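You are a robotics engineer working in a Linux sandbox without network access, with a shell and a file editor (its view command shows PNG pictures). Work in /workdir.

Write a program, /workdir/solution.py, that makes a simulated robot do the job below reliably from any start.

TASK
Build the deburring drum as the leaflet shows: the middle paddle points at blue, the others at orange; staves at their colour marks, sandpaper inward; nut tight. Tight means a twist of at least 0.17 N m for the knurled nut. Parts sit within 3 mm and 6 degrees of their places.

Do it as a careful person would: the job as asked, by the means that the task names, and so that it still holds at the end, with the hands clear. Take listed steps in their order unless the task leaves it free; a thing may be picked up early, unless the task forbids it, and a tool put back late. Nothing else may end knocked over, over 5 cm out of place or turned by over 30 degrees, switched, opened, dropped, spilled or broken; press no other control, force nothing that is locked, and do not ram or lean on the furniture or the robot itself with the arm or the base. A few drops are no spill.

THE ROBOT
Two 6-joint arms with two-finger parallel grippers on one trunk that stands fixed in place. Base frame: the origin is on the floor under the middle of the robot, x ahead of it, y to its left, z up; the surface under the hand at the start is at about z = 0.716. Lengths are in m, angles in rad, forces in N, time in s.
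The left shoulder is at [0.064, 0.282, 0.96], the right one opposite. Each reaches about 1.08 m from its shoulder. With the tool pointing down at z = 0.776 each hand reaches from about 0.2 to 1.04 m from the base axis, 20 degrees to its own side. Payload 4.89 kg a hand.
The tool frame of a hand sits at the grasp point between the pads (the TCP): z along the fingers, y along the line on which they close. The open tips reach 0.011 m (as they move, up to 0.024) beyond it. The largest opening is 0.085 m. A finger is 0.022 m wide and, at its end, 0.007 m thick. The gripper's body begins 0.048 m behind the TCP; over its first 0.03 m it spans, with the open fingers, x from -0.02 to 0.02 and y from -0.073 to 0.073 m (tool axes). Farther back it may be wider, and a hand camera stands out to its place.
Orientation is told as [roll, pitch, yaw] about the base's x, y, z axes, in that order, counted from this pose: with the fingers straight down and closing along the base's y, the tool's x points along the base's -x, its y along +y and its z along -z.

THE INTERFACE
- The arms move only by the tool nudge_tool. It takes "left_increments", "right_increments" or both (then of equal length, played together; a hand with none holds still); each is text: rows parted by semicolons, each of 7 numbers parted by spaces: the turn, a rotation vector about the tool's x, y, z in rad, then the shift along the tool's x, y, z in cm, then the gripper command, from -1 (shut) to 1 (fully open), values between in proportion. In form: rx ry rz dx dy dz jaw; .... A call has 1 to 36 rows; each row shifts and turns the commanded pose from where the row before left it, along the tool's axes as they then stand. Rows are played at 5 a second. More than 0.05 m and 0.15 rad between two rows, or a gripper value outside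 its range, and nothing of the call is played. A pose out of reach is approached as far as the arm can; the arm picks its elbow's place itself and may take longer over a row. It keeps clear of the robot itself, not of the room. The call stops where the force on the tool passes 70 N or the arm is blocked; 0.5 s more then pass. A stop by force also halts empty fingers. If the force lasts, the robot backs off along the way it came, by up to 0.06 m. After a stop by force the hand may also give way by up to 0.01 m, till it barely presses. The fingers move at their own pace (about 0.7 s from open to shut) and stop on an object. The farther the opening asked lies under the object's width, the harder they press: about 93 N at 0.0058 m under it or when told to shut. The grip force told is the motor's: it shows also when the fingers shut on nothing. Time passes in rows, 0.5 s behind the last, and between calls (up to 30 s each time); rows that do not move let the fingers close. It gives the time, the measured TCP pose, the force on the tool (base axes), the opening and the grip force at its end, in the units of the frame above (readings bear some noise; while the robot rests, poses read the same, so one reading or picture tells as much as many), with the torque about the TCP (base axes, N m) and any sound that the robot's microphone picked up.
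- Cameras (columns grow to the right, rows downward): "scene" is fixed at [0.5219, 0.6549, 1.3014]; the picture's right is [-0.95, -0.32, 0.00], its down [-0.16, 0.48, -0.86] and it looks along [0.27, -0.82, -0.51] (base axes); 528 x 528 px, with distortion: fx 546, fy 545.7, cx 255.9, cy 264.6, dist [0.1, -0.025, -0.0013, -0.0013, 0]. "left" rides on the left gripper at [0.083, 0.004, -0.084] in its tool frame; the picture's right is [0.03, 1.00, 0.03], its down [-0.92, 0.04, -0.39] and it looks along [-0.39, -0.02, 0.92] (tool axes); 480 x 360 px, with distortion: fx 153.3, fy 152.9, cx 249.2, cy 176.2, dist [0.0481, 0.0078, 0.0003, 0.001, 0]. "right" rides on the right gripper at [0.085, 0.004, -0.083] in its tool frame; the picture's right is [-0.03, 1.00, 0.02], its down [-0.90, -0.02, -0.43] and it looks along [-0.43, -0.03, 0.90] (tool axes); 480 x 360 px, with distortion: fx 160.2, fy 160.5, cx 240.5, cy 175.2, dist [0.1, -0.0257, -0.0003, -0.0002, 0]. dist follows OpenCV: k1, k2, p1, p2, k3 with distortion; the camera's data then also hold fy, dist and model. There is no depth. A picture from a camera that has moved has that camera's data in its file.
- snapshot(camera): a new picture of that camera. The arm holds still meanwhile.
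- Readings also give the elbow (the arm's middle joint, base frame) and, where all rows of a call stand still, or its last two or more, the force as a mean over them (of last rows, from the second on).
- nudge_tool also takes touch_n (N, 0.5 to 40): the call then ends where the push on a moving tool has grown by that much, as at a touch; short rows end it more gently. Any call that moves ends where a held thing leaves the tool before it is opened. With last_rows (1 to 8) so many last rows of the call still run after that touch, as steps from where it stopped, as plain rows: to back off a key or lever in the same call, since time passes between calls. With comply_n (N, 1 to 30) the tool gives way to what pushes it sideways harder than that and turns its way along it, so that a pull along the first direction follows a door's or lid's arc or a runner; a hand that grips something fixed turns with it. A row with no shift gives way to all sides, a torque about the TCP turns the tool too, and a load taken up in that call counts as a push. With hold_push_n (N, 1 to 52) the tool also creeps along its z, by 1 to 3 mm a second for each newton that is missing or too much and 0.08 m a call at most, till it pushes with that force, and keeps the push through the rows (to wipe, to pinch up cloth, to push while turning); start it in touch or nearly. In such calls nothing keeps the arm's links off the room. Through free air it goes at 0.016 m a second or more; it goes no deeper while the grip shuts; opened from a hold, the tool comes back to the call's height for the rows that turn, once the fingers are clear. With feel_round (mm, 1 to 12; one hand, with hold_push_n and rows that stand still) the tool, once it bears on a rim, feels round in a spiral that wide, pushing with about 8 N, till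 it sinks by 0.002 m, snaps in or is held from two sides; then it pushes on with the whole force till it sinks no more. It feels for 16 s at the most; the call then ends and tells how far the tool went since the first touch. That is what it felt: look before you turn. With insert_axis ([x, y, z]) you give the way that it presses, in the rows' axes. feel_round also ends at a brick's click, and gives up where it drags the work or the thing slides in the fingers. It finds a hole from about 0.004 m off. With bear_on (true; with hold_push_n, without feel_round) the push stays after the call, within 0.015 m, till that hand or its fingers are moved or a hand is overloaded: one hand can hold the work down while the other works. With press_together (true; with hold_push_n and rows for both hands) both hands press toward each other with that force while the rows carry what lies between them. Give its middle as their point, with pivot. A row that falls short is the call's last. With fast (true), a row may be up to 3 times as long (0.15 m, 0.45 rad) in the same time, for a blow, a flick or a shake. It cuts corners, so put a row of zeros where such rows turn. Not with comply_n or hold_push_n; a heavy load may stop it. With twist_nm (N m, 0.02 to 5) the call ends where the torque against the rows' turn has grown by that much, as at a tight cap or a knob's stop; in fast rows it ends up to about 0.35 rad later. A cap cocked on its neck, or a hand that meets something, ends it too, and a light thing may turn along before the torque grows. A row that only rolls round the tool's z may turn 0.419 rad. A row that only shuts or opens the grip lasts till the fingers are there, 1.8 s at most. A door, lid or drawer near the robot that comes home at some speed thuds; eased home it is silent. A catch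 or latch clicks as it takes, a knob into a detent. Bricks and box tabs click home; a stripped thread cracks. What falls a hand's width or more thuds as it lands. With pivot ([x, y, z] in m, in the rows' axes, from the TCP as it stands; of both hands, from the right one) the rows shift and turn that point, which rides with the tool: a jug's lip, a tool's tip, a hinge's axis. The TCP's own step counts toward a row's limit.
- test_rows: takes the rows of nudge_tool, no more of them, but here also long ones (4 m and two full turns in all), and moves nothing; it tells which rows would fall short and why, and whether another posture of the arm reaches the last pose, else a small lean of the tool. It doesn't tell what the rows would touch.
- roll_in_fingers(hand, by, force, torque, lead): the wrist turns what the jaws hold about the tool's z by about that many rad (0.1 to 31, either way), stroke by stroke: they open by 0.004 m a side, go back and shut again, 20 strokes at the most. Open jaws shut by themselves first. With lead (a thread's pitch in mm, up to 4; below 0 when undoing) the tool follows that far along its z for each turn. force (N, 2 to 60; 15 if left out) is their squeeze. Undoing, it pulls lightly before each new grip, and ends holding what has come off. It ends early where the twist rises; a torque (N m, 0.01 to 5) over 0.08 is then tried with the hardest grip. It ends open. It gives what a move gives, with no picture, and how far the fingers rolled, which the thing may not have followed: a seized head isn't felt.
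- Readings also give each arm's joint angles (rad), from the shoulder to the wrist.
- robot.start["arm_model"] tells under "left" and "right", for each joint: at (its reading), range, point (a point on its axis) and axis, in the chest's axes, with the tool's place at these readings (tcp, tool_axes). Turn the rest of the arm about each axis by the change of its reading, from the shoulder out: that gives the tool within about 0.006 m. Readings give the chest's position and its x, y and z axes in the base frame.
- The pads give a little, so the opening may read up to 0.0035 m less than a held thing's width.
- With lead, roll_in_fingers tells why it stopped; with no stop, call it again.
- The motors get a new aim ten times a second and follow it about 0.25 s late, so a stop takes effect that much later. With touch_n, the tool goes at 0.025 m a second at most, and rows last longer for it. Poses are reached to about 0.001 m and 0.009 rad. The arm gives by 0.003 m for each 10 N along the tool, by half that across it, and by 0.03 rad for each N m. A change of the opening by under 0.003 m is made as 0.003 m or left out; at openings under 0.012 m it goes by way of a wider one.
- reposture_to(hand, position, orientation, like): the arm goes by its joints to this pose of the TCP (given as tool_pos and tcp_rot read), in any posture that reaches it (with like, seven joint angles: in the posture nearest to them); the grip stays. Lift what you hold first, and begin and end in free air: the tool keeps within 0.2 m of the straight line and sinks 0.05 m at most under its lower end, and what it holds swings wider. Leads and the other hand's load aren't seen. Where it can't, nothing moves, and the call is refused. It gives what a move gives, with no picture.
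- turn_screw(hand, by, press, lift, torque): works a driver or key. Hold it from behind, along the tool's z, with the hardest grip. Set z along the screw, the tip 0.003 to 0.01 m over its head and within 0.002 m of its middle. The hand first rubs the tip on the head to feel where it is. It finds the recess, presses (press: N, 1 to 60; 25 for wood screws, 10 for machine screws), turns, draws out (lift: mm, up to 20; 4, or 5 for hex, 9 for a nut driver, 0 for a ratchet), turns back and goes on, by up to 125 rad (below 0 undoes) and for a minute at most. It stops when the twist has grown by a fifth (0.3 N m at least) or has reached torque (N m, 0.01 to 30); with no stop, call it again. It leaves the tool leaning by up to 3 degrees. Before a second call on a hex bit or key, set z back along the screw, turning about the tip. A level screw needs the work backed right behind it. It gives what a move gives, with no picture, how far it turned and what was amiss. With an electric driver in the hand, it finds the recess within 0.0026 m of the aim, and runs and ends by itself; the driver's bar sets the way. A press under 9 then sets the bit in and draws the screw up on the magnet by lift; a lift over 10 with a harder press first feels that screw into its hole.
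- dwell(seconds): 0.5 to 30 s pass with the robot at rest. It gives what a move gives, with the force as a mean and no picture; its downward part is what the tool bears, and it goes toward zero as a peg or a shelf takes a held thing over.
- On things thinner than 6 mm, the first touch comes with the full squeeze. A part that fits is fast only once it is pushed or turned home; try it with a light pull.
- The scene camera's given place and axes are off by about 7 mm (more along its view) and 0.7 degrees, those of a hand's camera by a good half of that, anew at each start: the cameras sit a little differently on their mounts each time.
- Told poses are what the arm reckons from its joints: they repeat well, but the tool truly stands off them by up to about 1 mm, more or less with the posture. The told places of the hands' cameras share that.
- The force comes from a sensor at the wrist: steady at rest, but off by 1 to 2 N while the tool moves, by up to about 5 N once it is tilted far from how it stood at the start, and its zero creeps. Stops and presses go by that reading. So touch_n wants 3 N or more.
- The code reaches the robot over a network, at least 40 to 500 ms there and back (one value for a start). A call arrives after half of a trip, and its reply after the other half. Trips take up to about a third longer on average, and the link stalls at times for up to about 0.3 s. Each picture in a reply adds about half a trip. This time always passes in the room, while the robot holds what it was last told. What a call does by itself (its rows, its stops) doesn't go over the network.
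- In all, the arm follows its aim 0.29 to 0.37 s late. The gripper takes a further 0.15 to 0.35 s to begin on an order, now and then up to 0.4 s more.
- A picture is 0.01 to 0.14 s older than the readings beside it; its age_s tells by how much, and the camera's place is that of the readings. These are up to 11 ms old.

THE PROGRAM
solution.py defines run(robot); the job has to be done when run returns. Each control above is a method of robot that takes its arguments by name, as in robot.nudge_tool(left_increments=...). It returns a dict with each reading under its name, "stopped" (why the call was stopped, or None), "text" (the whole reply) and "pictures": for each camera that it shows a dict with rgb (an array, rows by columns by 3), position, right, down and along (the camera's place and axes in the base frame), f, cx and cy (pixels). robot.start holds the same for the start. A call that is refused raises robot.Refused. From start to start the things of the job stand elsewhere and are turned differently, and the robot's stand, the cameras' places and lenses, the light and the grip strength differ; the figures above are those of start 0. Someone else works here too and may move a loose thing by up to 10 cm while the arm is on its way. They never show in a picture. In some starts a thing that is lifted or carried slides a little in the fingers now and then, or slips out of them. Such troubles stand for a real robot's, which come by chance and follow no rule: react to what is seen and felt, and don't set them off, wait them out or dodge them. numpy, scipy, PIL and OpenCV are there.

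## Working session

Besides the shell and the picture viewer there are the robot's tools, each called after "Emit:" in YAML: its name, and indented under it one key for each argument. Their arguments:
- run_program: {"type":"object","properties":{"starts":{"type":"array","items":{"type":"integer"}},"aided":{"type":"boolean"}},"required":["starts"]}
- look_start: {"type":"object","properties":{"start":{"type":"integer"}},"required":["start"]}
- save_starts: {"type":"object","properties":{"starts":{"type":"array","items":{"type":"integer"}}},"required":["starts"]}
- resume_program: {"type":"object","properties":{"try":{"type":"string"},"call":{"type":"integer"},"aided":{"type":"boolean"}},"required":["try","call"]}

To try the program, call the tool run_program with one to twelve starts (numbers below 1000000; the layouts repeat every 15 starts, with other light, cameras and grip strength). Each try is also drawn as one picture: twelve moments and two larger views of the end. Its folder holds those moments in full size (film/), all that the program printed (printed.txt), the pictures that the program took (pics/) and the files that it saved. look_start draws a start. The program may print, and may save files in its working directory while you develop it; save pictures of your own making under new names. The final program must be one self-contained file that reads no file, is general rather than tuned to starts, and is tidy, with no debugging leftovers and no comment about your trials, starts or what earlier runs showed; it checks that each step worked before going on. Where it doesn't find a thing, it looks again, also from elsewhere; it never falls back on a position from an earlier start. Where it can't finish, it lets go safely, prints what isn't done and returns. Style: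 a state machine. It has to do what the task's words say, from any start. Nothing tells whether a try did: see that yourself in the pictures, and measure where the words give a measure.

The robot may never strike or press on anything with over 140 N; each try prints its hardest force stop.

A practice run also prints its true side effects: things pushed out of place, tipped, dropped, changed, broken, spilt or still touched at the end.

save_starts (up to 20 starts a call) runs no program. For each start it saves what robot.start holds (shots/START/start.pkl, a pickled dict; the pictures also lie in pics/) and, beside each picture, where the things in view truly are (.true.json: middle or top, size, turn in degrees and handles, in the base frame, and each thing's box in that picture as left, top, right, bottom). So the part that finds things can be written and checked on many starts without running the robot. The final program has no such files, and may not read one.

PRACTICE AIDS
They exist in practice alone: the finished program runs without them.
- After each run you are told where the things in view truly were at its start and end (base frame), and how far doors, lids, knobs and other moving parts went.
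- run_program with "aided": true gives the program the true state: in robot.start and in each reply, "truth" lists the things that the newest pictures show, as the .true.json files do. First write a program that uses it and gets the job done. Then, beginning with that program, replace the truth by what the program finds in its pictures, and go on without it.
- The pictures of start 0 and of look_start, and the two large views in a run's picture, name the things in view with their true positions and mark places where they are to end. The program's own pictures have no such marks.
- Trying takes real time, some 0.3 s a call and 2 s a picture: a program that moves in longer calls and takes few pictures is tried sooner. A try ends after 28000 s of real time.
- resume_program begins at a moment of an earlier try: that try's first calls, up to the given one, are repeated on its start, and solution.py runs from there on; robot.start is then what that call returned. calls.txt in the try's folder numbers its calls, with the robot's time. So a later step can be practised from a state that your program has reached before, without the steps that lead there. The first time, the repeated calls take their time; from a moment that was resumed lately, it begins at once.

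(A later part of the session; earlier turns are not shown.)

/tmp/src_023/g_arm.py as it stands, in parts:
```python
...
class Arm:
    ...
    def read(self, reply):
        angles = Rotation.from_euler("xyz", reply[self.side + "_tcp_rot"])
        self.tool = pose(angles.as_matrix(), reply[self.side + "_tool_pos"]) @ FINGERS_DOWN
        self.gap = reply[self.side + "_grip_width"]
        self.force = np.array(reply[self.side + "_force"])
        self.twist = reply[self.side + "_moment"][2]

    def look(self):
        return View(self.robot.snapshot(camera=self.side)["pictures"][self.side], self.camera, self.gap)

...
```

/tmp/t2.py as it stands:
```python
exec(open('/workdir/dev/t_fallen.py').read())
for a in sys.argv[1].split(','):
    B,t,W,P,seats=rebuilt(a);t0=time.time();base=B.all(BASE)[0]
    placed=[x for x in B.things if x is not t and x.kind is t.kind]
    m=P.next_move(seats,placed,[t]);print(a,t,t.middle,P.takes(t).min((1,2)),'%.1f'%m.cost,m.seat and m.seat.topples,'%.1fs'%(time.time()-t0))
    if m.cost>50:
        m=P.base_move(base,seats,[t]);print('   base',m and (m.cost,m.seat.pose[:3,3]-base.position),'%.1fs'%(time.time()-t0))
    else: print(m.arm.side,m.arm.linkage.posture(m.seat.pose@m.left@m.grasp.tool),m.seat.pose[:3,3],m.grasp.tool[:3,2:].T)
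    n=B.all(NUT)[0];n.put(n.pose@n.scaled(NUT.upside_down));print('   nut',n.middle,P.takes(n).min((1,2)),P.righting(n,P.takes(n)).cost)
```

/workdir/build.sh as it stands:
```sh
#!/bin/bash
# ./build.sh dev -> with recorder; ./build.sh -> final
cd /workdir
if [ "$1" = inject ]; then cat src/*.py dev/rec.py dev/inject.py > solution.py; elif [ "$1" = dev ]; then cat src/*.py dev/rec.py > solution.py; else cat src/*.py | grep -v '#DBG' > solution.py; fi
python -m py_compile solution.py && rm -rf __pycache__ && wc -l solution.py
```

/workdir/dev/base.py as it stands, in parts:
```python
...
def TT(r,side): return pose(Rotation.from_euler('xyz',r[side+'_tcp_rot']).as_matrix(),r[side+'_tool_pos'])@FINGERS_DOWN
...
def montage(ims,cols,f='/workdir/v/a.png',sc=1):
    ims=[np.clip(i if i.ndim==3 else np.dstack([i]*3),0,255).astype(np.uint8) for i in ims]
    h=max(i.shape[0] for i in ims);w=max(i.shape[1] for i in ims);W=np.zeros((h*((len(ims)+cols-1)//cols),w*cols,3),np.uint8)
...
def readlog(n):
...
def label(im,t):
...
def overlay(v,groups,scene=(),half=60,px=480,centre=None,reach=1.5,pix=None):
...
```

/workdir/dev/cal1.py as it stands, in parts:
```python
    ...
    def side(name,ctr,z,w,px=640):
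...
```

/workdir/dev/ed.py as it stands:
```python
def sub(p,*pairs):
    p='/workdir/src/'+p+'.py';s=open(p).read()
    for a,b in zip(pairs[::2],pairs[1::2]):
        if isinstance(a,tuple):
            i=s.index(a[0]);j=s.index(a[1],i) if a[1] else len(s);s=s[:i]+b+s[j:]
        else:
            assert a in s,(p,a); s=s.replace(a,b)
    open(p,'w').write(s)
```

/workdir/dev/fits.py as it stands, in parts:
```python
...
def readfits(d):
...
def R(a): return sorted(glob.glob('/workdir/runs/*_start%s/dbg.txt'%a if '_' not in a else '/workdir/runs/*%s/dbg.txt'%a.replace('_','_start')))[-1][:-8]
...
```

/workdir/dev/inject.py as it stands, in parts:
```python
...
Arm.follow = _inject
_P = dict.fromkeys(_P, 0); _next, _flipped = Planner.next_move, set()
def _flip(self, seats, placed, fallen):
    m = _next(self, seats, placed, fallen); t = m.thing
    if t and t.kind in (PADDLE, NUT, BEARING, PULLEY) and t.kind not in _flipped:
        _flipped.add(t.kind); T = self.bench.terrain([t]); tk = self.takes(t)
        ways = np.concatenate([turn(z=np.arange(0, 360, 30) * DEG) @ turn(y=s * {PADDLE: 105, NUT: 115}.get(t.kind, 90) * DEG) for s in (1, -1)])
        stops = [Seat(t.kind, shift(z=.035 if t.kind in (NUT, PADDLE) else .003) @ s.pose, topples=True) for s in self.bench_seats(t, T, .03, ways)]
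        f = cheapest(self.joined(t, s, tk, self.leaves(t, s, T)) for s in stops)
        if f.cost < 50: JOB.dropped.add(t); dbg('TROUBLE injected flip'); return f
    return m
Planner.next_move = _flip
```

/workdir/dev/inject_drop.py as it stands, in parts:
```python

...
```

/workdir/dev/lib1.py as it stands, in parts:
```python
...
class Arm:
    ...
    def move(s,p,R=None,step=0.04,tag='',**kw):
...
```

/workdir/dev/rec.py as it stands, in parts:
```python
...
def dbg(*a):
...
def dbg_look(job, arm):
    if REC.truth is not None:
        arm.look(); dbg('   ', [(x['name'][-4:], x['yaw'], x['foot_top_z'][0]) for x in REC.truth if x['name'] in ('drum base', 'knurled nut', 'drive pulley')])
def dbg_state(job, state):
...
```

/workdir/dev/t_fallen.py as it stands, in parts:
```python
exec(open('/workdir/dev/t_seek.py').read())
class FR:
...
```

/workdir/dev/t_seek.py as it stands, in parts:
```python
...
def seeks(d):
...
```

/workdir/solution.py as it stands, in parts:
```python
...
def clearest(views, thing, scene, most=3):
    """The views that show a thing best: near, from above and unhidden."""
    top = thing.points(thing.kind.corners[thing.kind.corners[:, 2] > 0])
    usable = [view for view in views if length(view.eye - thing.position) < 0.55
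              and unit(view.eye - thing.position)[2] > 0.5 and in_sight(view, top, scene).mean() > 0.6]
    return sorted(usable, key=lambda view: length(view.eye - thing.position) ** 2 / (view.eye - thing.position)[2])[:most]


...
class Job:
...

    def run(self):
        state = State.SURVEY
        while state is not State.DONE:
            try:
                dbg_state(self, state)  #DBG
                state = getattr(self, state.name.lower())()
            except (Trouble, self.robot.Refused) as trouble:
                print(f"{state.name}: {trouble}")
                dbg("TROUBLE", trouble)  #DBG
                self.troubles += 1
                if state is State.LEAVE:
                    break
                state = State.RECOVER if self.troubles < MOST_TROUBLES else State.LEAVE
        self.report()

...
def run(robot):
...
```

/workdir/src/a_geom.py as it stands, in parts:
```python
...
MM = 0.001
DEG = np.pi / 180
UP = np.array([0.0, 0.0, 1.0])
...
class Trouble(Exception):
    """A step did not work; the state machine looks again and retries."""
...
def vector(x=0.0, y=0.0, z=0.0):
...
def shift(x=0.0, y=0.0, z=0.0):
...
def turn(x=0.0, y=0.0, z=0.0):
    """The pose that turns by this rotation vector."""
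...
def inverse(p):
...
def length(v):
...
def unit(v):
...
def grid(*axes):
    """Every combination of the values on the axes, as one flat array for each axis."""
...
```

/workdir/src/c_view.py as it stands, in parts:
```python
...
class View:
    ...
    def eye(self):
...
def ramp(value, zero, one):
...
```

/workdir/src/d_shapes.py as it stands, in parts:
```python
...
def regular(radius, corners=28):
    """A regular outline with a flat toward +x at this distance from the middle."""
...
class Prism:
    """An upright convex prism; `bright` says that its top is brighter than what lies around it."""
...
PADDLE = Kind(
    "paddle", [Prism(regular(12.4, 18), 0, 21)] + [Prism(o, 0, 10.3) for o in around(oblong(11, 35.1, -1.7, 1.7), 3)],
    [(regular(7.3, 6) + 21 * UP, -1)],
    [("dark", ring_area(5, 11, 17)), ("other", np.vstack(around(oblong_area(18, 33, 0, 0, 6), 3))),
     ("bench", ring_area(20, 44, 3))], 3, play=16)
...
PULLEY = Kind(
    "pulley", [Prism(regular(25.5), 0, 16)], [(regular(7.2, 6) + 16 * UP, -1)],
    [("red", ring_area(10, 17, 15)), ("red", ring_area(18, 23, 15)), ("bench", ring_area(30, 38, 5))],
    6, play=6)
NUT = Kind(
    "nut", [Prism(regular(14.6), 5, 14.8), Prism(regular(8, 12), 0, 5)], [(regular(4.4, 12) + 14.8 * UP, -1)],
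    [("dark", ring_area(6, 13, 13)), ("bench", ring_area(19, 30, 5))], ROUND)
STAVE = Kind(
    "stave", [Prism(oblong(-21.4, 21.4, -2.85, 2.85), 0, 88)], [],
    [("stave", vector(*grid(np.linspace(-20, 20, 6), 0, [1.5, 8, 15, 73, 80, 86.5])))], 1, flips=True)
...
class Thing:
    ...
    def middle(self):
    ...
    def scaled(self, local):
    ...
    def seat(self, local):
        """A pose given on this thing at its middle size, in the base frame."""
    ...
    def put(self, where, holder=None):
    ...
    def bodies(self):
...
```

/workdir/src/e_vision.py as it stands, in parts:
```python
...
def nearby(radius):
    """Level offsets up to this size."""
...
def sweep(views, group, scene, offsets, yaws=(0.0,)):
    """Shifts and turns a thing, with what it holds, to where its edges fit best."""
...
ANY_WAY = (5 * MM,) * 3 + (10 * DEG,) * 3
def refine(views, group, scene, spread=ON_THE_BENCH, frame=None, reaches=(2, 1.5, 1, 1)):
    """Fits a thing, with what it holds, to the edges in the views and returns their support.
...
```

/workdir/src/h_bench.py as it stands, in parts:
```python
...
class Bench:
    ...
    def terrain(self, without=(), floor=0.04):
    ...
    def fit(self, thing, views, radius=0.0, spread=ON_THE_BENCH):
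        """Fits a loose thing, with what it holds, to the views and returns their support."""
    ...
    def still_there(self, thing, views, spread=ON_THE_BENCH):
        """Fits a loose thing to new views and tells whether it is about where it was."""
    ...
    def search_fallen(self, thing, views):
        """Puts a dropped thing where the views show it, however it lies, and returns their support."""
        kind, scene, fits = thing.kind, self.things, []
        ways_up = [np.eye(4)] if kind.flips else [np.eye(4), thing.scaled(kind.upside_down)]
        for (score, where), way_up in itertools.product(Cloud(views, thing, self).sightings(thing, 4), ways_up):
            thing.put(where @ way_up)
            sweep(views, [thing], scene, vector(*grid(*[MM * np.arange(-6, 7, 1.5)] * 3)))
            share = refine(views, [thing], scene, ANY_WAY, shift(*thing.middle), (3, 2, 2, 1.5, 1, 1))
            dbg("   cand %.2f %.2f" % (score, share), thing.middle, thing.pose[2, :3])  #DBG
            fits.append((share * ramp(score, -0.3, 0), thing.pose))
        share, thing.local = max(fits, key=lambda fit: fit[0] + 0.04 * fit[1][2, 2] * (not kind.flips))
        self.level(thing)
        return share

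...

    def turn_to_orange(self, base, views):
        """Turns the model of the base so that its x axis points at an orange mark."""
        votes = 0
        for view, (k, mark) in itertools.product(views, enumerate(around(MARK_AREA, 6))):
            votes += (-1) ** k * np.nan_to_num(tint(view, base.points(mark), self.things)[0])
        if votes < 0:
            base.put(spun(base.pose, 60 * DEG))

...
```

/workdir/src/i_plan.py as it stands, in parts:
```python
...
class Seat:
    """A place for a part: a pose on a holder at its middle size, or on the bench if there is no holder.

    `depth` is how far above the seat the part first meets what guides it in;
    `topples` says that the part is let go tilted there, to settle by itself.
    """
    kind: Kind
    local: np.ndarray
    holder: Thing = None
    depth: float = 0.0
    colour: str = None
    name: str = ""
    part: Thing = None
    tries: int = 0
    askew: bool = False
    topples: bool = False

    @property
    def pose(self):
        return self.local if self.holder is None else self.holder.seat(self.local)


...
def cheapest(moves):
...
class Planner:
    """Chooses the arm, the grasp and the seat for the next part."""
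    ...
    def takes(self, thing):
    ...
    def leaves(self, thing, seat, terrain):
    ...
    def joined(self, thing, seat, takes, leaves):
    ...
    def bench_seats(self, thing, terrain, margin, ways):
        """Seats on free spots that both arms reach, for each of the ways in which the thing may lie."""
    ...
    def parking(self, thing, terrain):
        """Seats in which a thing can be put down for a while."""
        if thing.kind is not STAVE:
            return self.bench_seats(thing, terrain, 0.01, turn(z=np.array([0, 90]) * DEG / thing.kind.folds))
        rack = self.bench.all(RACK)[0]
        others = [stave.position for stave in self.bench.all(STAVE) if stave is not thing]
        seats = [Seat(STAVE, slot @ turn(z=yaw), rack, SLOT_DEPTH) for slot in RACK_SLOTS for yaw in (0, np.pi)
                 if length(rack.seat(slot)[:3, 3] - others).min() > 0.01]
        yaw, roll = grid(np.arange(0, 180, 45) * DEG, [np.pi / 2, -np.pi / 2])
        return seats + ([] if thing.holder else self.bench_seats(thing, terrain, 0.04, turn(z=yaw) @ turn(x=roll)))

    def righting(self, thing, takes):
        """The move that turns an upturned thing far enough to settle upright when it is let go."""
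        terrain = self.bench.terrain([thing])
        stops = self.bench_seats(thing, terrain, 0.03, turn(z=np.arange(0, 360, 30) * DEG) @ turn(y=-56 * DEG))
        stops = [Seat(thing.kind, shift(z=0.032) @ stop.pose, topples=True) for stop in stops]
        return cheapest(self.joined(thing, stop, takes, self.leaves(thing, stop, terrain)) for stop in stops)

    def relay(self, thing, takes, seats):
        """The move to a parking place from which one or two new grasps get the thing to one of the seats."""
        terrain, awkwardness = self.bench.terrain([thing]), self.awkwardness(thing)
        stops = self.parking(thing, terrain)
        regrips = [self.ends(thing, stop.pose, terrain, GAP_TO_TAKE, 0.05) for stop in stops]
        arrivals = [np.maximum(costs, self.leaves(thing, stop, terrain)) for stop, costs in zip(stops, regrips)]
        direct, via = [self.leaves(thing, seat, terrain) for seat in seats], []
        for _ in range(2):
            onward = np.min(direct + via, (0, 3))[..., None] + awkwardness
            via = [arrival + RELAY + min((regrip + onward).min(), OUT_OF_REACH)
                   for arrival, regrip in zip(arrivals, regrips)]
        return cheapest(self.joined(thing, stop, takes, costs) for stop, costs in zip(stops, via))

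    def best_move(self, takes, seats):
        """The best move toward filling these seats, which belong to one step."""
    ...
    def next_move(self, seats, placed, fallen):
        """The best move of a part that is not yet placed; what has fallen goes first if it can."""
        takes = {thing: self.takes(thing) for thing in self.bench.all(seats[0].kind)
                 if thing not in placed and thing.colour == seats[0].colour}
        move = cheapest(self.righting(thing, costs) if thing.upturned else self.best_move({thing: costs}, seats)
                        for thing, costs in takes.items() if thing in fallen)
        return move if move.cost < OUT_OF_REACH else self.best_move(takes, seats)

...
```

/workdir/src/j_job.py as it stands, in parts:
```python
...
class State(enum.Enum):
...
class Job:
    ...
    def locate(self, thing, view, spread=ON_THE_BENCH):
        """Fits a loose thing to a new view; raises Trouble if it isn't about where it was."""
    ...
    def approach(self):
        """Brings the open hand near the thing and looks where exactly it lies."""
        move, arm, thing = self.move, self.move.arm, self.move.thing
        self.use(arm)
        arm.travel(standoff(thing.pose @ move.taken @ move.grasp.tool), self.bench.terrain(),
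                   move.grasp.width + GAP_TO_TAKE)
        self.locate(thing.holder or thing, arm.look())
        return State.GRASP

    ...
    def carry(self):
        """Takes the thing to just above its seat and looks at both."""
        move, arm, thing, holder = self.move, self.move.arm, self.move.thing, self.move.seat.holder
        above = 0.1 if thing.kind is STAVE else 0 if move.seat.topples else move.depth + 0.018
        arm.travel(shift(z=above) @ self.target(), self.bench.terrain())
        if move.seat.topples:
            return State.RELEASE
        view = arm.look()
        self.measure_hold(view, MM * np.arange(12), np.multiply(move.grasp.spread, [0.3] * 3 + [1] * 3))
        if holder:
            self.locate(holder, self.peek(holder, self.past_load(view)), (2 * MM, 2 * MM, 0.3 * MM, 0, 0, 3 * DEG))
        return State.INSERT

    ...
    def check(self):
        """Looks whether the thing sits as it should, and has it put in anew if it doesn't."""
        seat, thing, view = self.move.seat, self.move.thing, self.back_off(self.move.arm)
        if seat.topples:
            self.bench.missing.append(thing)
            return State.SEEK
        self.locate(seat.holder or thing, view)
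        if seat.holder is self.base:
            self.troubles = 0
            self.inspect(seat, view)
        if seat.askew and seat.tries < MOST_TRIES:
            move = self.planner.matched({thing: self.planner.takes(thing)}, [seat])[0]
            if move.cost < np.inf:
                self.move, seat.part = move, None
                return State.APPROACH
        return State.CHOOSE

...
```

View /workdir/v/a.png

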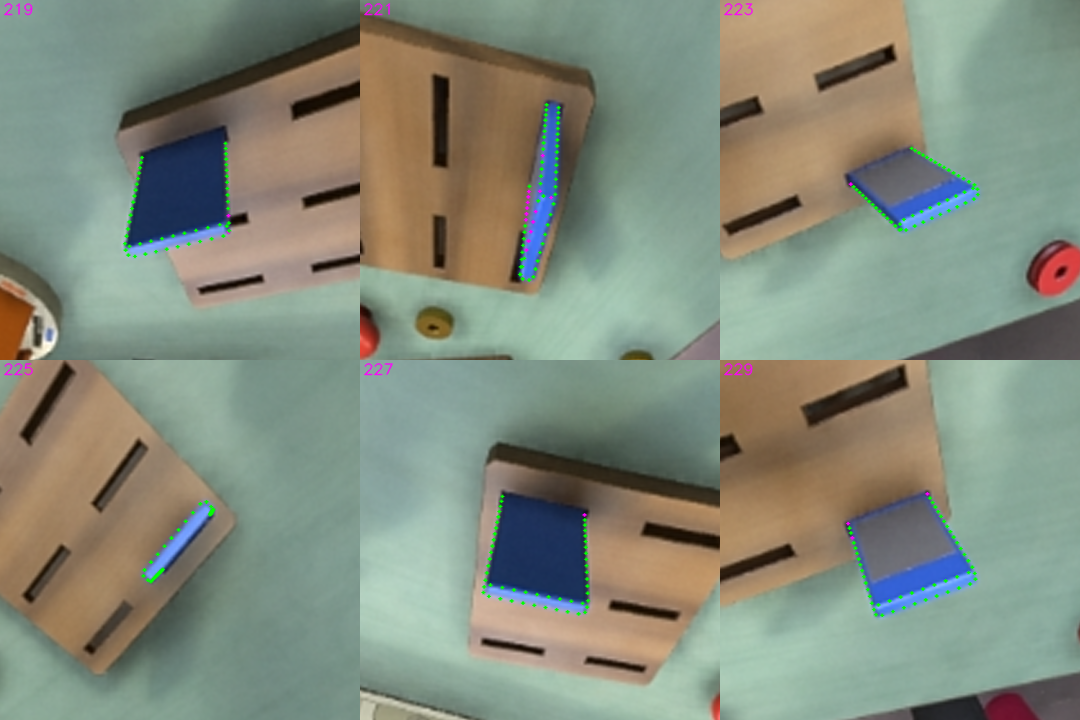

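```bash
cd /workdir && export OMP_NUM_THREADS=1 OPENBLAS_NUM_THREADS=1 && cat > /tmp/e1.py <<'EOF'
exec(open('/workdir/dev/ed.py').read())
sub('h_bench',('        self.level(thing)\n','    def turn_to_orange'),
'''        if kind.flips and thing.pose[2, 2] < 0:
            thing.put(thing.seat(kind.upside_down))
        self.level(thing)
        return share

    def level(self, thing):
        """Lays a thing exactly level if it nearly is, and onto the bench top unless it stands on or in something."""
        axes = np.vstack([thing.pose[:3, :3].T, -thing.pose[:3, :3].T])
        tilt, lying = np.cross(axes[axes[:, 2].argmax()], UP), abs(thing.pose[2, 2]) < 0.5
        if length(tilt) < (7 if lying else 4) * DEG and (lying or thing.kind is not STAVE):
            thing.put(shift(*thing.middle) @ turn(*tilt) @ shift(*-thing.middle) @ thing.pose)
            gap = np.vstack(thing.bodies())[:, 2].min() - self.height
            thing.put(shift(z=-gap * (gap < 0.0045)) @ thing.pose)

''')
sub('j_job','''        self.locate(thing.holder or thing, arm.look())
        return State.GRASP''','''        if not self.bench.still_there(thing.holder or thing, [arm.look()]) and self.troubles < 3:
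            raise Trouble(f"the {thing} is not where it was")
        return State.GRASP''',
'"""Brings the open hand near the thing and looks where exactly it lies."""',
'''"""Brings the open hand near the thing and looks where exactly it lies.

        If only this view keeps failing to show it, the other views are trusted.
        """''')
EOF
python /tmp/e1.py; cat > /tmp/t7.py <<'EOF'
exec(open('/workdir/dev/t_seek.py').read())
ims=[]
for a in sys.argv[1].split(','):
  for n,B,t,W,u in seeks(R(a)):
    if t.kind is NUT and u and u['tilt'] in (0,180):
        r=[]
        for w in (np.eye(4),t.scaled(NUT.upside_down)):
            t.put(shift(*u['centre'][:2],u['foot_top_z'][0])@w);sweep(W,[t],B.things,nearby(.003));s0=refine(W,[t],B.things)
            if a=='73' or n==486:ims+=[label(overlay(v,[[t]],B.things,20,200),n) for v in W]
            z=t.middle[2];sweep(W,[t],B.things,vector(*grid(*[MM*np.arange(-6,7,1.5)]*3)));s1=refine(W,[t],B.things,ANY_WAY,shift(*t.middle),(3,2,2,1.5,1,1));r+=['%.2f free %.2f dz %.1f'%(s0,s1,(t.middle[2]-z)/MM)]
        print(a,n,u['tilt'],r)
montage(ims,8)
EOF
for a in 027_59 027_65 027_67 73,72; do python /tmp/t7.py $a; done
```

```text
027_59 391 0 ['0.76 free 0.77 dz 0.1', '0.35 free 0.45 dz 5.0']
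027_59 399 0 ['0.84 free 0.84 dz 0.1', '0.41 free 0.57 dz 4.9']
027_65 412 0 ['0.92 free 0.92 dz 0.1', '0.54 free 0.63 dz 3.9']
027_65 420 0 ['0.78 free 0.79 dz -0.0', '0.36 free 0.50 dz 5.4']
027_67 324 0 ['0.79 free 0.80 dz -0.0', '0.28 free 0.61 dz 4.5']
027_67 333 0 ['0.80 free 0.80 dz 0.0', '0.38 free 0.67 dz 5.7']
73 367 180 ['0.94 free 0.86 dz -2.1', '0.79 free 0.80 dz 0.4']
73 375 180 ['0.82 free 0.74 dz -1.8', '0.66 free 0.66 dz 0.3']
72 478 0 ['0.91 free 0.91 dz 0.1', '0.41 free 0.61 dz 5.7']
72 486 0 ['0.84 free 0.85 dz 0.0', '0.41 free 0.55 dz 5.3']Traceback (most recent call last):
  File "/tmp/t7.py", line 12, in <module>
    montage(ims,8)
    ~~~~~~~^^^^^^^
  File "<string>", line 15, in montage
ValueError: max() iterable argument is empty
Traceback (most recent call last):
  File "/tmp/t7.py", line 12, in <module>
    montage(ims,8)
    ~~~~~~~^^^^^^^
  File "<string>", line 15, in montage
ValueError: max() iterable argument is empty
Traceback (most recent call last):
  File "/tmp/t7.py", line 12, in <module>
    montage(ims,8)
    ~~~~~~~^^^^^^^
  File "<string>", line 15, in montage
ValueError: max() iterable argument is empty
```

View /workdir/v/a.png

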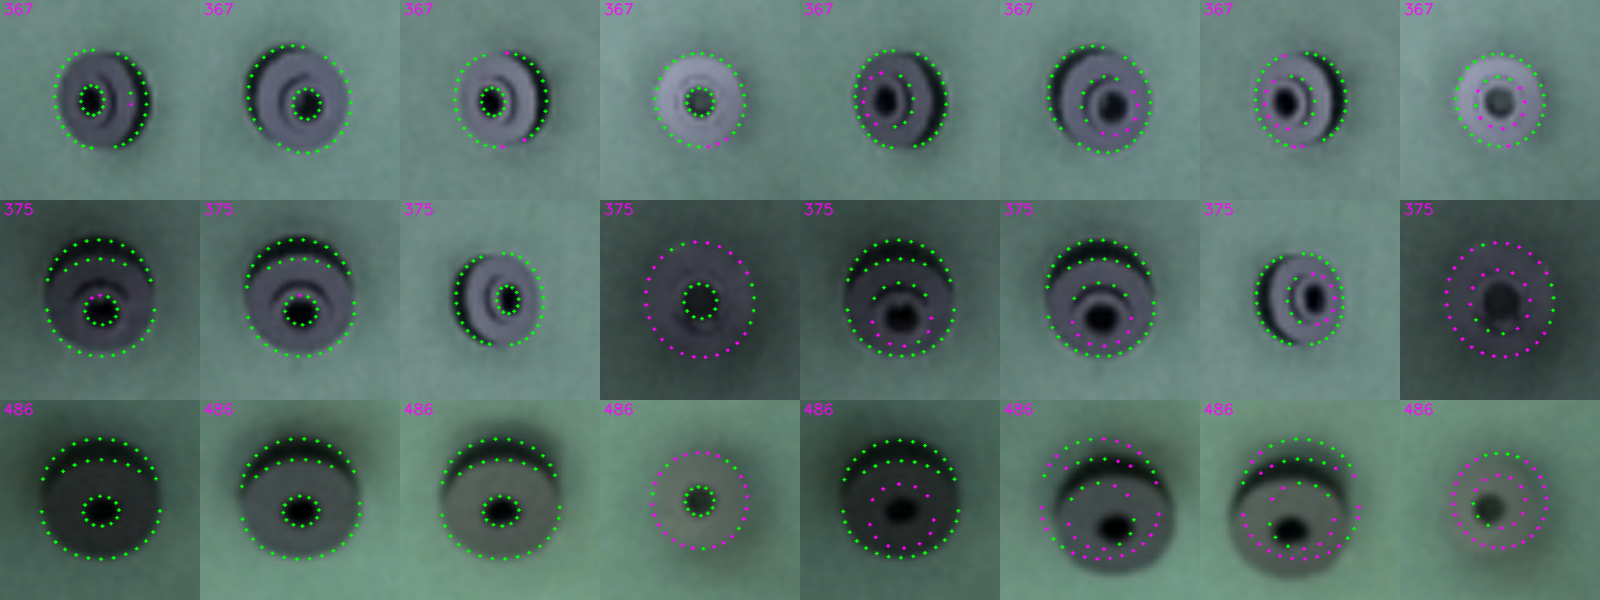

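```bash
cd /workdir && export OMP_NUM_THREADS=1 OPENBLAS_NUM_THREADS=1 && cat > /tmp/e1.py <<'EOF'
exec(open('/workdir/dev/ed.py').read())
sub('d_shapes','[(regular(7.3, 6) + 21 * UP, -1)],','[(regular(7.3, 6) + 21 * UP, -1), (regular(7.3, 6)[::-1], -1)],',
'''Prism(regular(8, 12), 0, 5)], [(regular(4.4, 12) + 14.8 * UP, -1)],
''','''Prism(regular(7.5, 12), 0, 5)],
    [(regular(4.4, 12) + 14.8 * UP, -1), (regular(4.4, 12)[::-1], -1)],
''')
sub('h_bench','ways_up = [np.eye(4)] if kind.flips else','ways_up = [np.eye(4)] if kind.flips or kind is PULLEY else',
'''            fits.append((share * ramp(score, -0.3, 0), thing.pose))
        share, thing.local = max(fits, key=lambda fit: fit[0] + 0.04 * fit[1][2, 2] * (not kind.flips))
''','''            sunk = self.height - np.vstack(thing.bodies())[:, 2].min()
            fits.append((share * ramp(score, -0.3, 0) - 0.1 * ramp(sunk, 0.001, 0.002), thing.pose))
        share, thing.local = max(fits, key=lambda fit: fit[0])
''')
EOF
python /tmp/e1.py; python dev/t_seek.py 73:367:375 | cut -c1-110;python dev/t_seek.py 72:225:297 | cut -c1-110; python dev/t_seek.py 026_61:176:184,026_59,027_67:74:121:129 | cut -c1-110
sed -i 's/for s in (1, -1)\])/for s in (-1,)])/; s/if t and t.kind in (PADDLE, NUT, BEARING, PULLEY)/if any(placed): JOB.moves = 99\n    if t and t.kind in (PADDLE, NUT, BEARING, PULLEY)/' dev/inject.py; ./build.sh inject
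```

```text
73 367 nut share 0.83 side 0.0 err [ 0.  -0.1 -1. ] tilt 180 180 from [-17. -12. -43.] 3.4s
73 375 nut share 0.74 side 0.0 err [ 0.2 -0.1 -1. ] tilt 180 180 from [0. 0. 1.] 3.3s
650 MB
72 225 blue stave share 0.94 side 4.7 err [ 0.7 -0.3 -0.1] tilt 0 0 from [-0.  0.  5.] 1.9s
72 297 blue stave share 0.88 side 4.7 err [ 0.1 -0.6  0.1] tilt 1 0 from [-1.  0.  5.] 1.8s
810 MB
026_61 176 orange stave share 0.90 side 5.8 err [-0.1  0.1 -0.5] tilt 4 4 from [  60.   57. -108.] 2.0s
026_61 184 orange stave share 0.95 side 6.0 err [-0.4  0.4 -0.6] tilt 4 4 from [ 0. -0.  0.] 1.9s
026_59 71 paddle share 0.78 side 0.0 err [ -1.3 -15.7  -0.8] tilt 180 180 from [ -89.  -69. -170.] 4.9s
026_59 79 paddle share 0.88 side 0.0 err [ -1.2 -16.5  -0.8] tilt 180 180 from [1. 8. 1.] 3.4s
027_67 74 paddle share 0.73 side 0.0 err [ 0.5 -0.7 -0.6] tilt 0 0 from [ -49.   39. -179.] 4.6s
027_67 121 paddle share 0.73 side 0.0 err [ 0.8 -0.4 -0.6] tilt 0 0 from [  -3.  -28. -125.] 3.7s
027_67 129 paddle share 0.72 side 0.0 err [ 0.9 -0.3 -0.6] tilt 0 0 from [-8. -3.  1.] 3.9s
732 MB
2194 solution.py
```

Emit:
run_program:
  starts: [74,75]
  aided: true

```text
start 74: the program ran to its end; ended at 639 s after 222 calls; force stops 0; side effects: none; picture: runs/029_start74/film.png
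truly, at the start (base frame, m): drum base middle [0.873, -0.065, 0.794], turned 85.0 degrees; sanding stave middle [0.808, 0.144, 0.766], turned 98.0 degrees; sanding stave middle [0.819, 0.069, 0.766], turned 98.0 degrees; sanding stave middle [0.86, 0.152, 0.766], turned 98.0 degrees; sanding stave middle [0.911, 0.159, 0.766], turned 98.0 degrees; sanding stave middle [0.871, 0.076, 0.766], turned 98.0 degrees; sanding stave middle [0.922, 0.084, 0.766], turned -81.0 degrees; drum paddle middle [0.669, -0.297, 0.728], turned 156.0 degrees; drum paddle middle [0.62, 0.016, 0.728], turned 146.0 degrees; drum paddle middle [0.728, -0.019, 0.728], turned -39.0 degrees; drum end disc middle [0.883, -0.243, 0.731], turned -58.0 degrees; ball bearing middle [0.751, -0.122, 0.722], turned -138.0 degrees; drive pulley middle [0.646, 0.184, 0.725], turned -140.0 degrees; knurled nut middle [0.722, 0.126, 0.725], turned 172.0 degrees; thumb nut middle [0.724, 0.34, 0.725], turned -111.0 degrees; press punch middle [0.688, 0.443, 0.741], turned -72.0 degrees
truly, at the end (base frame, m): drum base middle [0.873, -0.065, 0.794], turned 85.0 degrees; sanding stave middle [0.808, 0.144, 0.766], turned 98.0 degrees; sanding stave middle [0.819, 0.069, 0.766], turned 98.0 degrees; sanding stave middle [0.86, 0.152, 0.766], turned 98.0 degrees; sanding stave middle [0.911, 0.159, 0.766], turned 98.0 degrees; sanding stave middle [0.871, 0.076, 0.766], turned 98.0 degrees; sanding stave middle [0.922, 0.084, 0.766], turned -81.0 degrees; drum paddle middle [0.865, -0.064, 0.748], turned 85.0 degrees; drum paddle middle [0.881, -0.066, 0.769], turned -95.0 degrees; drum paddle middle [0.71, -0.059, 0.74], turned 115.0 degrees; drum end disc middle [0.883, -0.243, 0.731], turned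 -58.0 degrees; ball bearing middle [0.751, -0.122, 0.722], turned -138.0 degrees; drive pulley middle [0.646, 0.184, 0.725], turned -140.0 degrees; knurled nut middle [0.722, 0.126, 0.725], turned 172.0 degrees; punch holder middle [0.618, 0.58, 0.723], turned -82.0 degrees; thumb nut middle [0.63, 0.419, 0.725], turned -136.0 degrees

start 75: the program ran to its end; ended at 868 s after 303 calls; force stops 0; side effects: none; picture: runs/029_start75/film.png
truly, at the start (base frame, m): drum base middle [0.857, -0.079, 0.789], turned -67.0 degrees; sanding stave middle [0.796, 0.114, 0.763], turned -83.0 degrees; sanding stave middle [0.788, 0.185, 0.763], turned -83.0 degrees; sanding stave middle [0.894, 0.125, 0.763], turned -83.0 degrees; sanding stave middle [0.845, 0.12, 0.763], turned 97.0 degrees; sanding stave middle [0.886, 0.196, 0.763], turned 97.0 degrees; sanding stave middle [0.837, 0.191, 0.763], turned -83.0 degrees; drum paddle middle [0.731, 0.106, 0.726], turned -160.0 degrees; drum paddle middle [0.729, 0.003, 0.726], turned 158.0 degrees; drum paddle middle [0.724, -0.16, 0.726], turned -103.0 degrees; drum end disc middle [0.896, -0.268, 0.73], turned 112.0 degrees; ball bearing middle [0.936, 0.05, 0.721], turned 128.0 degrees; drive pulley middle [0.963, -0.146, 0.724], turned -172.0 degrees; knurled nut middle [0.684, -0.285, 0.724], turned -174.0 degrees; thumb nut middle [0.678, 0.293, 0.724], turned -145.0 degrees; press punch middle [0.646, 0.421, 0.741], turned -102.0 degrees
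truly, at the end (base frame, m): drum base middle [0.858, -0.081, 0.789], turned -67.0 degrees; sanding stave middle [0.796, 0.114, 0.763], turned -83.0 degrees; sanding stave middle [0.788, 0.185, 0.763], turned -83.0 degrees; sanding stave middle [0.894, 0.125, 0.763], turned -83.0 degrees; sanding stave middle [0.845, 0.12, 0.763], turned 97.0 degrees; sanding stave middle [0.886, 0.196, 0.763], turned 97.0 degrees; sanding stave middle [0.837, 0.191, 0.763], turned -83.0 degrees; drum paddle middle [0.731, 0.106, 0.726], turned -160.0 degrees; drum paddle middle [0.859, -0.073, 0.765], turned -7.0 degrees; drum paddle middle [0.857, -0.088, 0.745], turned 172.0 degrees; drum end disc middle [0.896, -0.268, 0.73], turned 112.0 degrees; ball bearing middle [0.936, 0.05, 0.721], turned 128.0 degrees; drive pulley middle [0.963, -0.146, 0.724], turned -172.0 degrees; knurled nut middle [0.684, -0.285, 0.724], turned -174.0 degrees; press punch middle [0.646, 0.421, 0.741], turned -102.0 degrees; punch holder middle [0.688, 0.605, 0.723], turned -63.0 degrees
```

```bash
cd /workdir && python dev/story.py 29
```

```text
029_74: 
    inj@31 PAR45 f.90/t180/e16 f.89/t180/e16 PAL-116c5 f.88/t180/e17 f.87/t180/e17 PAR-116c5 f.89/t180/e15 f.90/t180/e16 PAL-116c5 f.86/t0/e999 f.88/t0/e999 PAL-116c5 f.85/t124/e15 f.84/t124/e15 paR52 paL35 | Not done: the upper paddle is not on; the ora
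029_75: 
    inj@31 PAL45 f.86/t180/e14 f.89/t180/e14 PAR-116c5 f.88/t0/e999 PAR-116c5 f.87/t180/e14 f.91/t180/e15 PAR-116c5 f.89/t0/e999 PAR-116c5 f.88/t180/e15 PAR-116c5 f.87/t180/e15 f.89/t180/e15 PAL-116c6 f.89/t180/e15 f.88/t180/e15 PAR-116c5 f.88/t90/e11 paR45 paR35 | Not done: the upper paddle is not on; the ora
```

```bash
cd /workdir && export OMP_NUM_THREADS=1 OPENBLAS_NUM_THREADS=1 && cat > /tmp/t8.py <<'EOF'
exec(open('/workdir/dev/fits.py').read().split("if __name__")[0])
d=R('75');L=readlog(d);rel=[int(l[1:].split()[0]) for l in open(d+'/dbg.txt') if 'RELEASE' in l];F=readfits(d);ims=[]
for n in rel[:7]:
    s='left' if 'left_increments' in L[n][1] else 'right';T=TT(L[n][2],s)
    h=[x for x in F if x['tag']=='held' and x['n']<n][-1];p=T@inverse(h['view'].tool)@h['group'][0].pose
    e=[x for x in F if 'fallen' in x['tag'] and x['n']>n][0]['group'][0].pose
    to=unit(-T[:3,2]*(1,1,0));fr=np.array([to,np.cross(UP,to),UP])
    print(n,'hand z',fr@T[:3,2],'part z',fr@p[:3,2],'x',fr@p[:3,0],'end',(fr@(e-p)[:3,3]/MM).round(),'x',fr@e[:3,0],L[n+1][2][s+'_grip_width'],L[n+1][2].get('heard'))
    ims.append([o['pictures'][s]['rgb'] for nm,kw,o in L[n:n+6] if nm=='snapshot'][0])
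montage(ims[1:3],2)
EOF
python /tmp/t8.py
```

```text
40 hand z [-0.868 -0.    -0.497] part z [ 0.965 -0.004 -0.263] x [-0.128  0.867 -0.482] end [ 29.  -5. -35.] x [ 0.906 -0.424 -0.   ] 0.0326 None
71 hand z [-0.866  0.    -0.5  ] part z [-0.829 -0.004  0.559] x [-0.277 -0.866 -0.416] end [-21.   0. -28.] x [0.783 0.621 0.   ] 0.0326 None
100 hand z [-0.864  0.    -0.504] part z [-0.831 -0.001  0.556] x [0.556 0.002 0.831] end [-23.   1. -28.] x [ 0.335  0.942 -0.   ] 0.0326 None
129 hand z [-0.867  0.    -0.498] part z [-0.828 -0.004  0.561] x [-0.284  0.864 -0.414] end [-24. -14. -27.] x [0.675 0.738 0.   ] 0.0326 None
158 hand z [-0.865 -0.    -0.501] part z [-0.83  -0.003  0.558] x [0.558 0.005 0.83 ] end [-43.   0. -28.] x [-0.993  0.117 -0.   ] 0.0326 None
187 hand z [-0.868  0.    -0.497] part z [-0.827 -0.006  0.562] x [-0.286  0.866 -0.411] end [-15.  18. -28.] x [-0.63   0.777 -0.   ] 0.0326 None
217 hand z [-0.866  0.    -0.5  ] part z [-0.829 -0.004  0.559] x [-0.275 -0.868 -0.413] end [-33.  16. -27.] x [-0.417  0.909 -0.   ] 0.0326 None
```

```bash
cd /workdir && export OMP_NUM_THREADS=1 OPENBLAS_NUM_THREADS=1 && cat > /tmp/e1.py <<'EOF'
exec(open('/workdir/dev/ed.py').read())
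sub('i_plan',('    def righting','    def relay'),'',
''';
    `topples` says that the part is let go tilted there, to settle by itself.''','.','    topples: bool = False\n','',
'''        """Seats in which a thing can be put down for a while."""
''','''        """Seats in which a thing can be put down for a while; an upturned one is stood on its side."""
        if thing.upturned:
            return self.bench_seats(thing, terrain, 0.02, turn(z=np.arange(0, 360, 30) * DEG) @ turn(y=-np.pi / 2))
''',
('        move = cheapest(self.righting','        return move if move.cost < OUT'),
'''        move = cheapest(self.best_move({thing: takes[thing]}, seats) for thing in takes if thing in fallen)
''')
sub('j_job',' else 0 if move.seat.topples','','''        if move.seat.topples:
            return State.RELEASE
''','','''        if seat.topples:
            self.bench.missing.append(thing)
            return State.SEEK
''','')
s=open('/workdir/dev/inject_drop.py').read()+'''
_P = dict.fromkeys(_P, 0); _next, _flipped = Planner.next_move, set()
def _flip(self, seats, placed, fallen):
    m = _next(self, seats, placed, fallen); t = m.thing
    if seats[0].kind is STAVE: JOB.moves = 99
    if t and t.kind is PADDLE and t not in _flipped:
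        _flipped.add(t); T = self.bench.terrain([t]); tk = self.takes(t)
        stops = [Seat(t.kind, shift(z=.004) @ s.pose) for s in self.bench_seats(t, T, .03, turn(z=np.arange(0, 360, 30) * DEG) @ turn(y=-104 * DEG))]
        f = cheapest(self.joined(t, s, tk, self.leaves(t, s, T)) for s in stops)
        if f.cost < 50: JOB.dropped.add(t); dbg('TROUBLE injected flip'); return f
    return m
Planner.next_move = _flip
'''
open('/workdir/dev/inject.py','w').write(s)
EOF
python /tmp/e1.py; python /tmp/t2.py 026_59 2>&1 | head -3; ./build.sh inject
```

```text
Traceback (most recent call last):
  File "/tmp/t2.py", line 5, in <module>
    m=P.next_move(seats,placed,[t]);print(a,t,t.middle,P.takes(t).min((1,2)),'%.1f'%m.cost,m.seat and m.seat.topples,'%.1fs'%(time.time()-t0))
2181 solution.py
```

Emit:
run_program:
  starts: [74,76]
  aided: true

```text
start 74: the program ran to its end; ended at 754 s after 267 calls; force stops 0; side effects: none; picture: runs/030_start74/film.png
truly, at the start (base frame, m): drum base middle [0.873, -0.065, 0.794], turned 85.0 degrees; sanding stave middle [0.808, 0.144, 0.766], turned 98.0 degrees; sanding stave middle [0.819, 0.069, 0.766], turned 98.0 degrees; sanding stave middle [0.86, 0.152, 0.766], turned 98.0 degrees; sanding stave middle [0.911, 0.159, 0.766], turned 98.0 degrees; sanding stave middle [0.871, 0.076, 0.766], turned 98.0 degrees; sanding stave middle [0.922, 0.084, 0.766], turned -81.0 degrees; drum paddle middle [0.669, -0.297, 0.728], turned 156.0 degrees; drum paddle middle [0.62, 0.016, 0.728], turned 146.0 degrees; drum paddle middle [0.728, -0.019, 0.728], turned -39.0 degrees; drum end disc middle [0.883, -0.243, 0.731], turned -58.0 degrees; ball bearing middle [0.751, -0.122, 0.722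], turned -138.0 degrees; drive pulley middle [0.646, 0.184, 0.725], turned -140.0 degrees; knurled nut middle [0.722, 0.126, 0.725], turned 172.0 degrees; thumb nut middle [0.724, 0.34, 0.725], turned -111.0 degrees; press punch middle [0.688, 0.443, 0.741], turned -72.0 degrees
truly, at the end (base frame, m): drum base middle [0.832, -0.052, 0.794], turned 85.0 degrees; sanding stave middle [0.808, 0.144, 0.766], turned 98.0 degrees; sanding stave middle [0.819, 0.069, 0.766], turned 98.0 degrees; sanding stave middle [0.86, 0.152, 0.766], turned 98.0 degrees; sanding stave middle [0.911, 0.159, 0.766], turned 98.0 degrees; sanding stave middle [0.871, 0.076, 0.766], turned 98.0 degrees; sanding stave middle [0.922, 0.084, 0.766], turned -81.0 degrees; drum paddle middle [0.84, -0.053, 0.769], turned -96.0 degrees; drum paddle middle [0.835, -0.059, 0.79], turned -155.0 degrees; drum paddle middle [0.837, -0.045, 0.748], turned -35.0 degrees; drum end disc middle [0.883, -0.243, 0.731], turned -58.0 degrees; ball bearing middle [0.751, -0.122, 0.722], turned -138.0 degrees; drive pulley middle [0.646, 0.184, 0.725], turned -140.0 degrees; knurled nut middle [0.722, 0.126, 0.725], turned 172.0 degrees; punch holder middle [0.618, 0.58, 0.723], turned -82.0 degrees; thumb nut middle [0.63, 0.419, 0.725], turned -136.0 degrees

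start 76: the program ran to its end; ended at 747 s after 265 calls; force stops 0; side effects: none; picture: runs/030_start76/film.png
truly, at the start (base frame, m): drum base middle [0.871, -0.034, 0.791], turned -125.0 degrees; sanding stave middle [0.843, 0.194, 0.764], turned 113.0 degrees; sanding stave middle [0.937, 0.234, 0.764], turned 113.0 degrees; sanding stave middle [0.919, 0.145, 0.764], turned -67.0 degrees; sanding stave middle [0.89, 0.214, 0.764], turned -67.0 degrees; sanding stave middle [0.872, 0.125, 0.764], turned 113.0 degrees; sanding stave middle [0.966, 0.165, 0.764], turned 113.0 degrees; drum paddle middle [0.756, 0.208, 0.726], turned -178.0 degrees; drum paddle middle [0.702, -0.001, 0.726], turned -74.0 degrees; drum paddle middle [0.694, -0.13, 0.726], turned -83.0 degrees; drum end disc middle [0.851, -0.31, 0.729], turned -120.0 degrees; ball bearing middle [0.719, 0.135, 0.72], turned 53.0 degrees; drive pulley middle [0.671, -0.239, 0.723], turned 72.0 degrees; knurled nut middle [0.661, -0.319, 0.723], turned -87.0 degrees; press punch middle [0.732, 0.395, 0.744], turned -97.0 degrees; press punch middle [0.77, 0.39, 0.744], turned -97.0 degrees
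truly, at the end (base frame, m): drum base middle [0.803, 0.007, 0.791], turned -125.0 degrees; sanding stave middle [0.843, 0.194, 0.764], turned 113.0 degrees; sanding stave middle [0.937, 0.234, 0.764], turned 113.0 degrees; sanding stave middle [0.919, 0.145, 0.764], turned -67.0 degrees; sanding stave middle [0.89, 0.214, 0.764], turned -67.0 degrees; sanding stave middle [0.872, 0.125, 0.764], turned 113.0 degrees; sanding stave middle [0.966, 0.165, 0.764], turned 113.0 degrees; drum paddle middle [0.796, 0.004, 0.746], turned 115.0 degrees; drum paddle middle [0.809, 0.003, 0.787], turned -125.0 degrees; drum paddle middle [0.802, 0.0, 0.766], turned 175.0 degrees; drum end disc middle [0.851, -0.31, 0.729], turned -120.0 degrees; ball bearing middle [0.719, 0.135, 0.72], turned 53.0 degrees; drive pulley middle [0.671, -0.239, 0.723], turned 72.0 degrees; knurled nut middle [0.661, -0.319, 0.723], turned -87.0 degrees; blue plug middle [0.607, -0.417, 0.72], turned -7.0 degrees; black plug middle [0.657, -0.454, 0.721], turned -7.0 degrees
```

```bash
cd /workdir && python dev/story.py 30
```

```text
030_74: 
    inj@31 PAR58 !paddle is not where it was@48 f.90/t180/e16 f.89/t180/e16 PAL-128c8 paR52 
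    inj@106 PAR58 !paddle is not where it was@122 f.89/t180/e16 f.89/t180/e17 PAL-128c8 paR45 
    inj@178 PAL52 !paddle is not where it was@195 f.87/t180/e16 PAR-128c8 paR45 BAR15c9 | Not done: the orange stave is not on; the ora
030_76: 
    inj@31 PAL52 !paddle is not where it was@47 f.87/t180/e14 f.84/t180/e14 PAR-128c8 paL45 
    inj@103 PAR52 !paddle is not where it was@120 f.90/t180/e15 f.89/t180/e15 PAL-128c8 paR45 
    inj@175 PAR52 !paddle is not where it was@192 f.87/t180/e14 f.85/t180/e14 PAL-128c8 paL45 BAR15c10 | Not done: the orange stave is not on; the ora
```

```bash
cd /workdir && export OMP_NUM_THREADS=1 OPENBLAS_NUM_THREADS=1 && cat > /tmp/e1.py <<'EOF'
exec(open('/workdir/dev/ed.py').read())
sub('j_job','''    def run(self):
        state = State.SURVEY''','''    def run(self):
        """Steps through the states. A fit or a plan that finds nothing to work on counts as a trouble too."""
        state = State.SURVEY''','except (Trouble, self.robot.Refused) as','except (Trouble, self.robot.Refused, ValueError, IndexError) as')
sub('h_bench','''    return sorted(usable, key=lambda view: length(view.eye - thing.position) ** 2 / (view.eye - thing.position)[2])[:most]
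''','''    usable.sort(key=lambda view: length(view.eye - thing.position) ** 2 / (view.eye - thing.position)[2])
    return usable[:most]
''')
EOF
python /tmp/e1.py; ./build.sh; awk 'length>120{print FILENAME": "FNR}' solution.py; python -m pyflakes solution.py 2>&1 | head; grep -n -i -E "dbg|truth|open\(|pickle|trial|start [0-9]" solution.py | head -20; rm -rf /tmp/src_030; cp -r src /tmp/src_030
python - <<'EOF'
import ast,re
s=open('/workdir/solution.py').read();t=ast.parse(s)
names=[n.name for n in ast.walk(t) if isinstance(n,(ast.FunctionDef,ast.ClassDef))]+[x.id for n in t.body if isinstance(n,ast.Assign) for x in ast.walk(n.targets[0]) if isinstance(x,ast.Name)]
print([n for n in names if len(re.findall(r'\b'+n+r'\b',s))<2])
EOF
```

```text
2075 solution.py
python3.13: No module named pyflakes
400:        self.trial_yaws = [0] if folds == ROUND else np.linspace(-28, 28, 5 + int(self.radius / 0.006)) * DEG
655:    trial = Thing(BASE, plate.pose, plate.size)
656:    sweep([view], [trial], [], nearby(0.0012), np.arange(-30, 30, 4) * DEG)
657:    share = refine([view], [trial], [], (5 * MM, 5 * MM, 10 * MM, 0.4 * DEG, 0.4 * DEG, 10 * DEG))
658:    outline = Outline(view, [trial], []).match(1)
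1201:            sweep(views, group, self.things, nearby(radius), thing.kind.trial_yaws)
1224:            trial = Thing(thing.kind, thing.pose, thing.size)
1226:                sweep([view], [trial], scene, vector(z=MM * np.arange(10)), thing.kind.slips)
1227:            fits.append((refine([view], [trial], scene, spread, trial.pose) - 0.08 * swept, trial.pose))
['__str__', '__getitem__', 'survey', 'find', 'read_staves', 'choose', 'approach', 'insert', 'release', 'check', 'tighten', 'check_nut', 'recover', 'seek']
```

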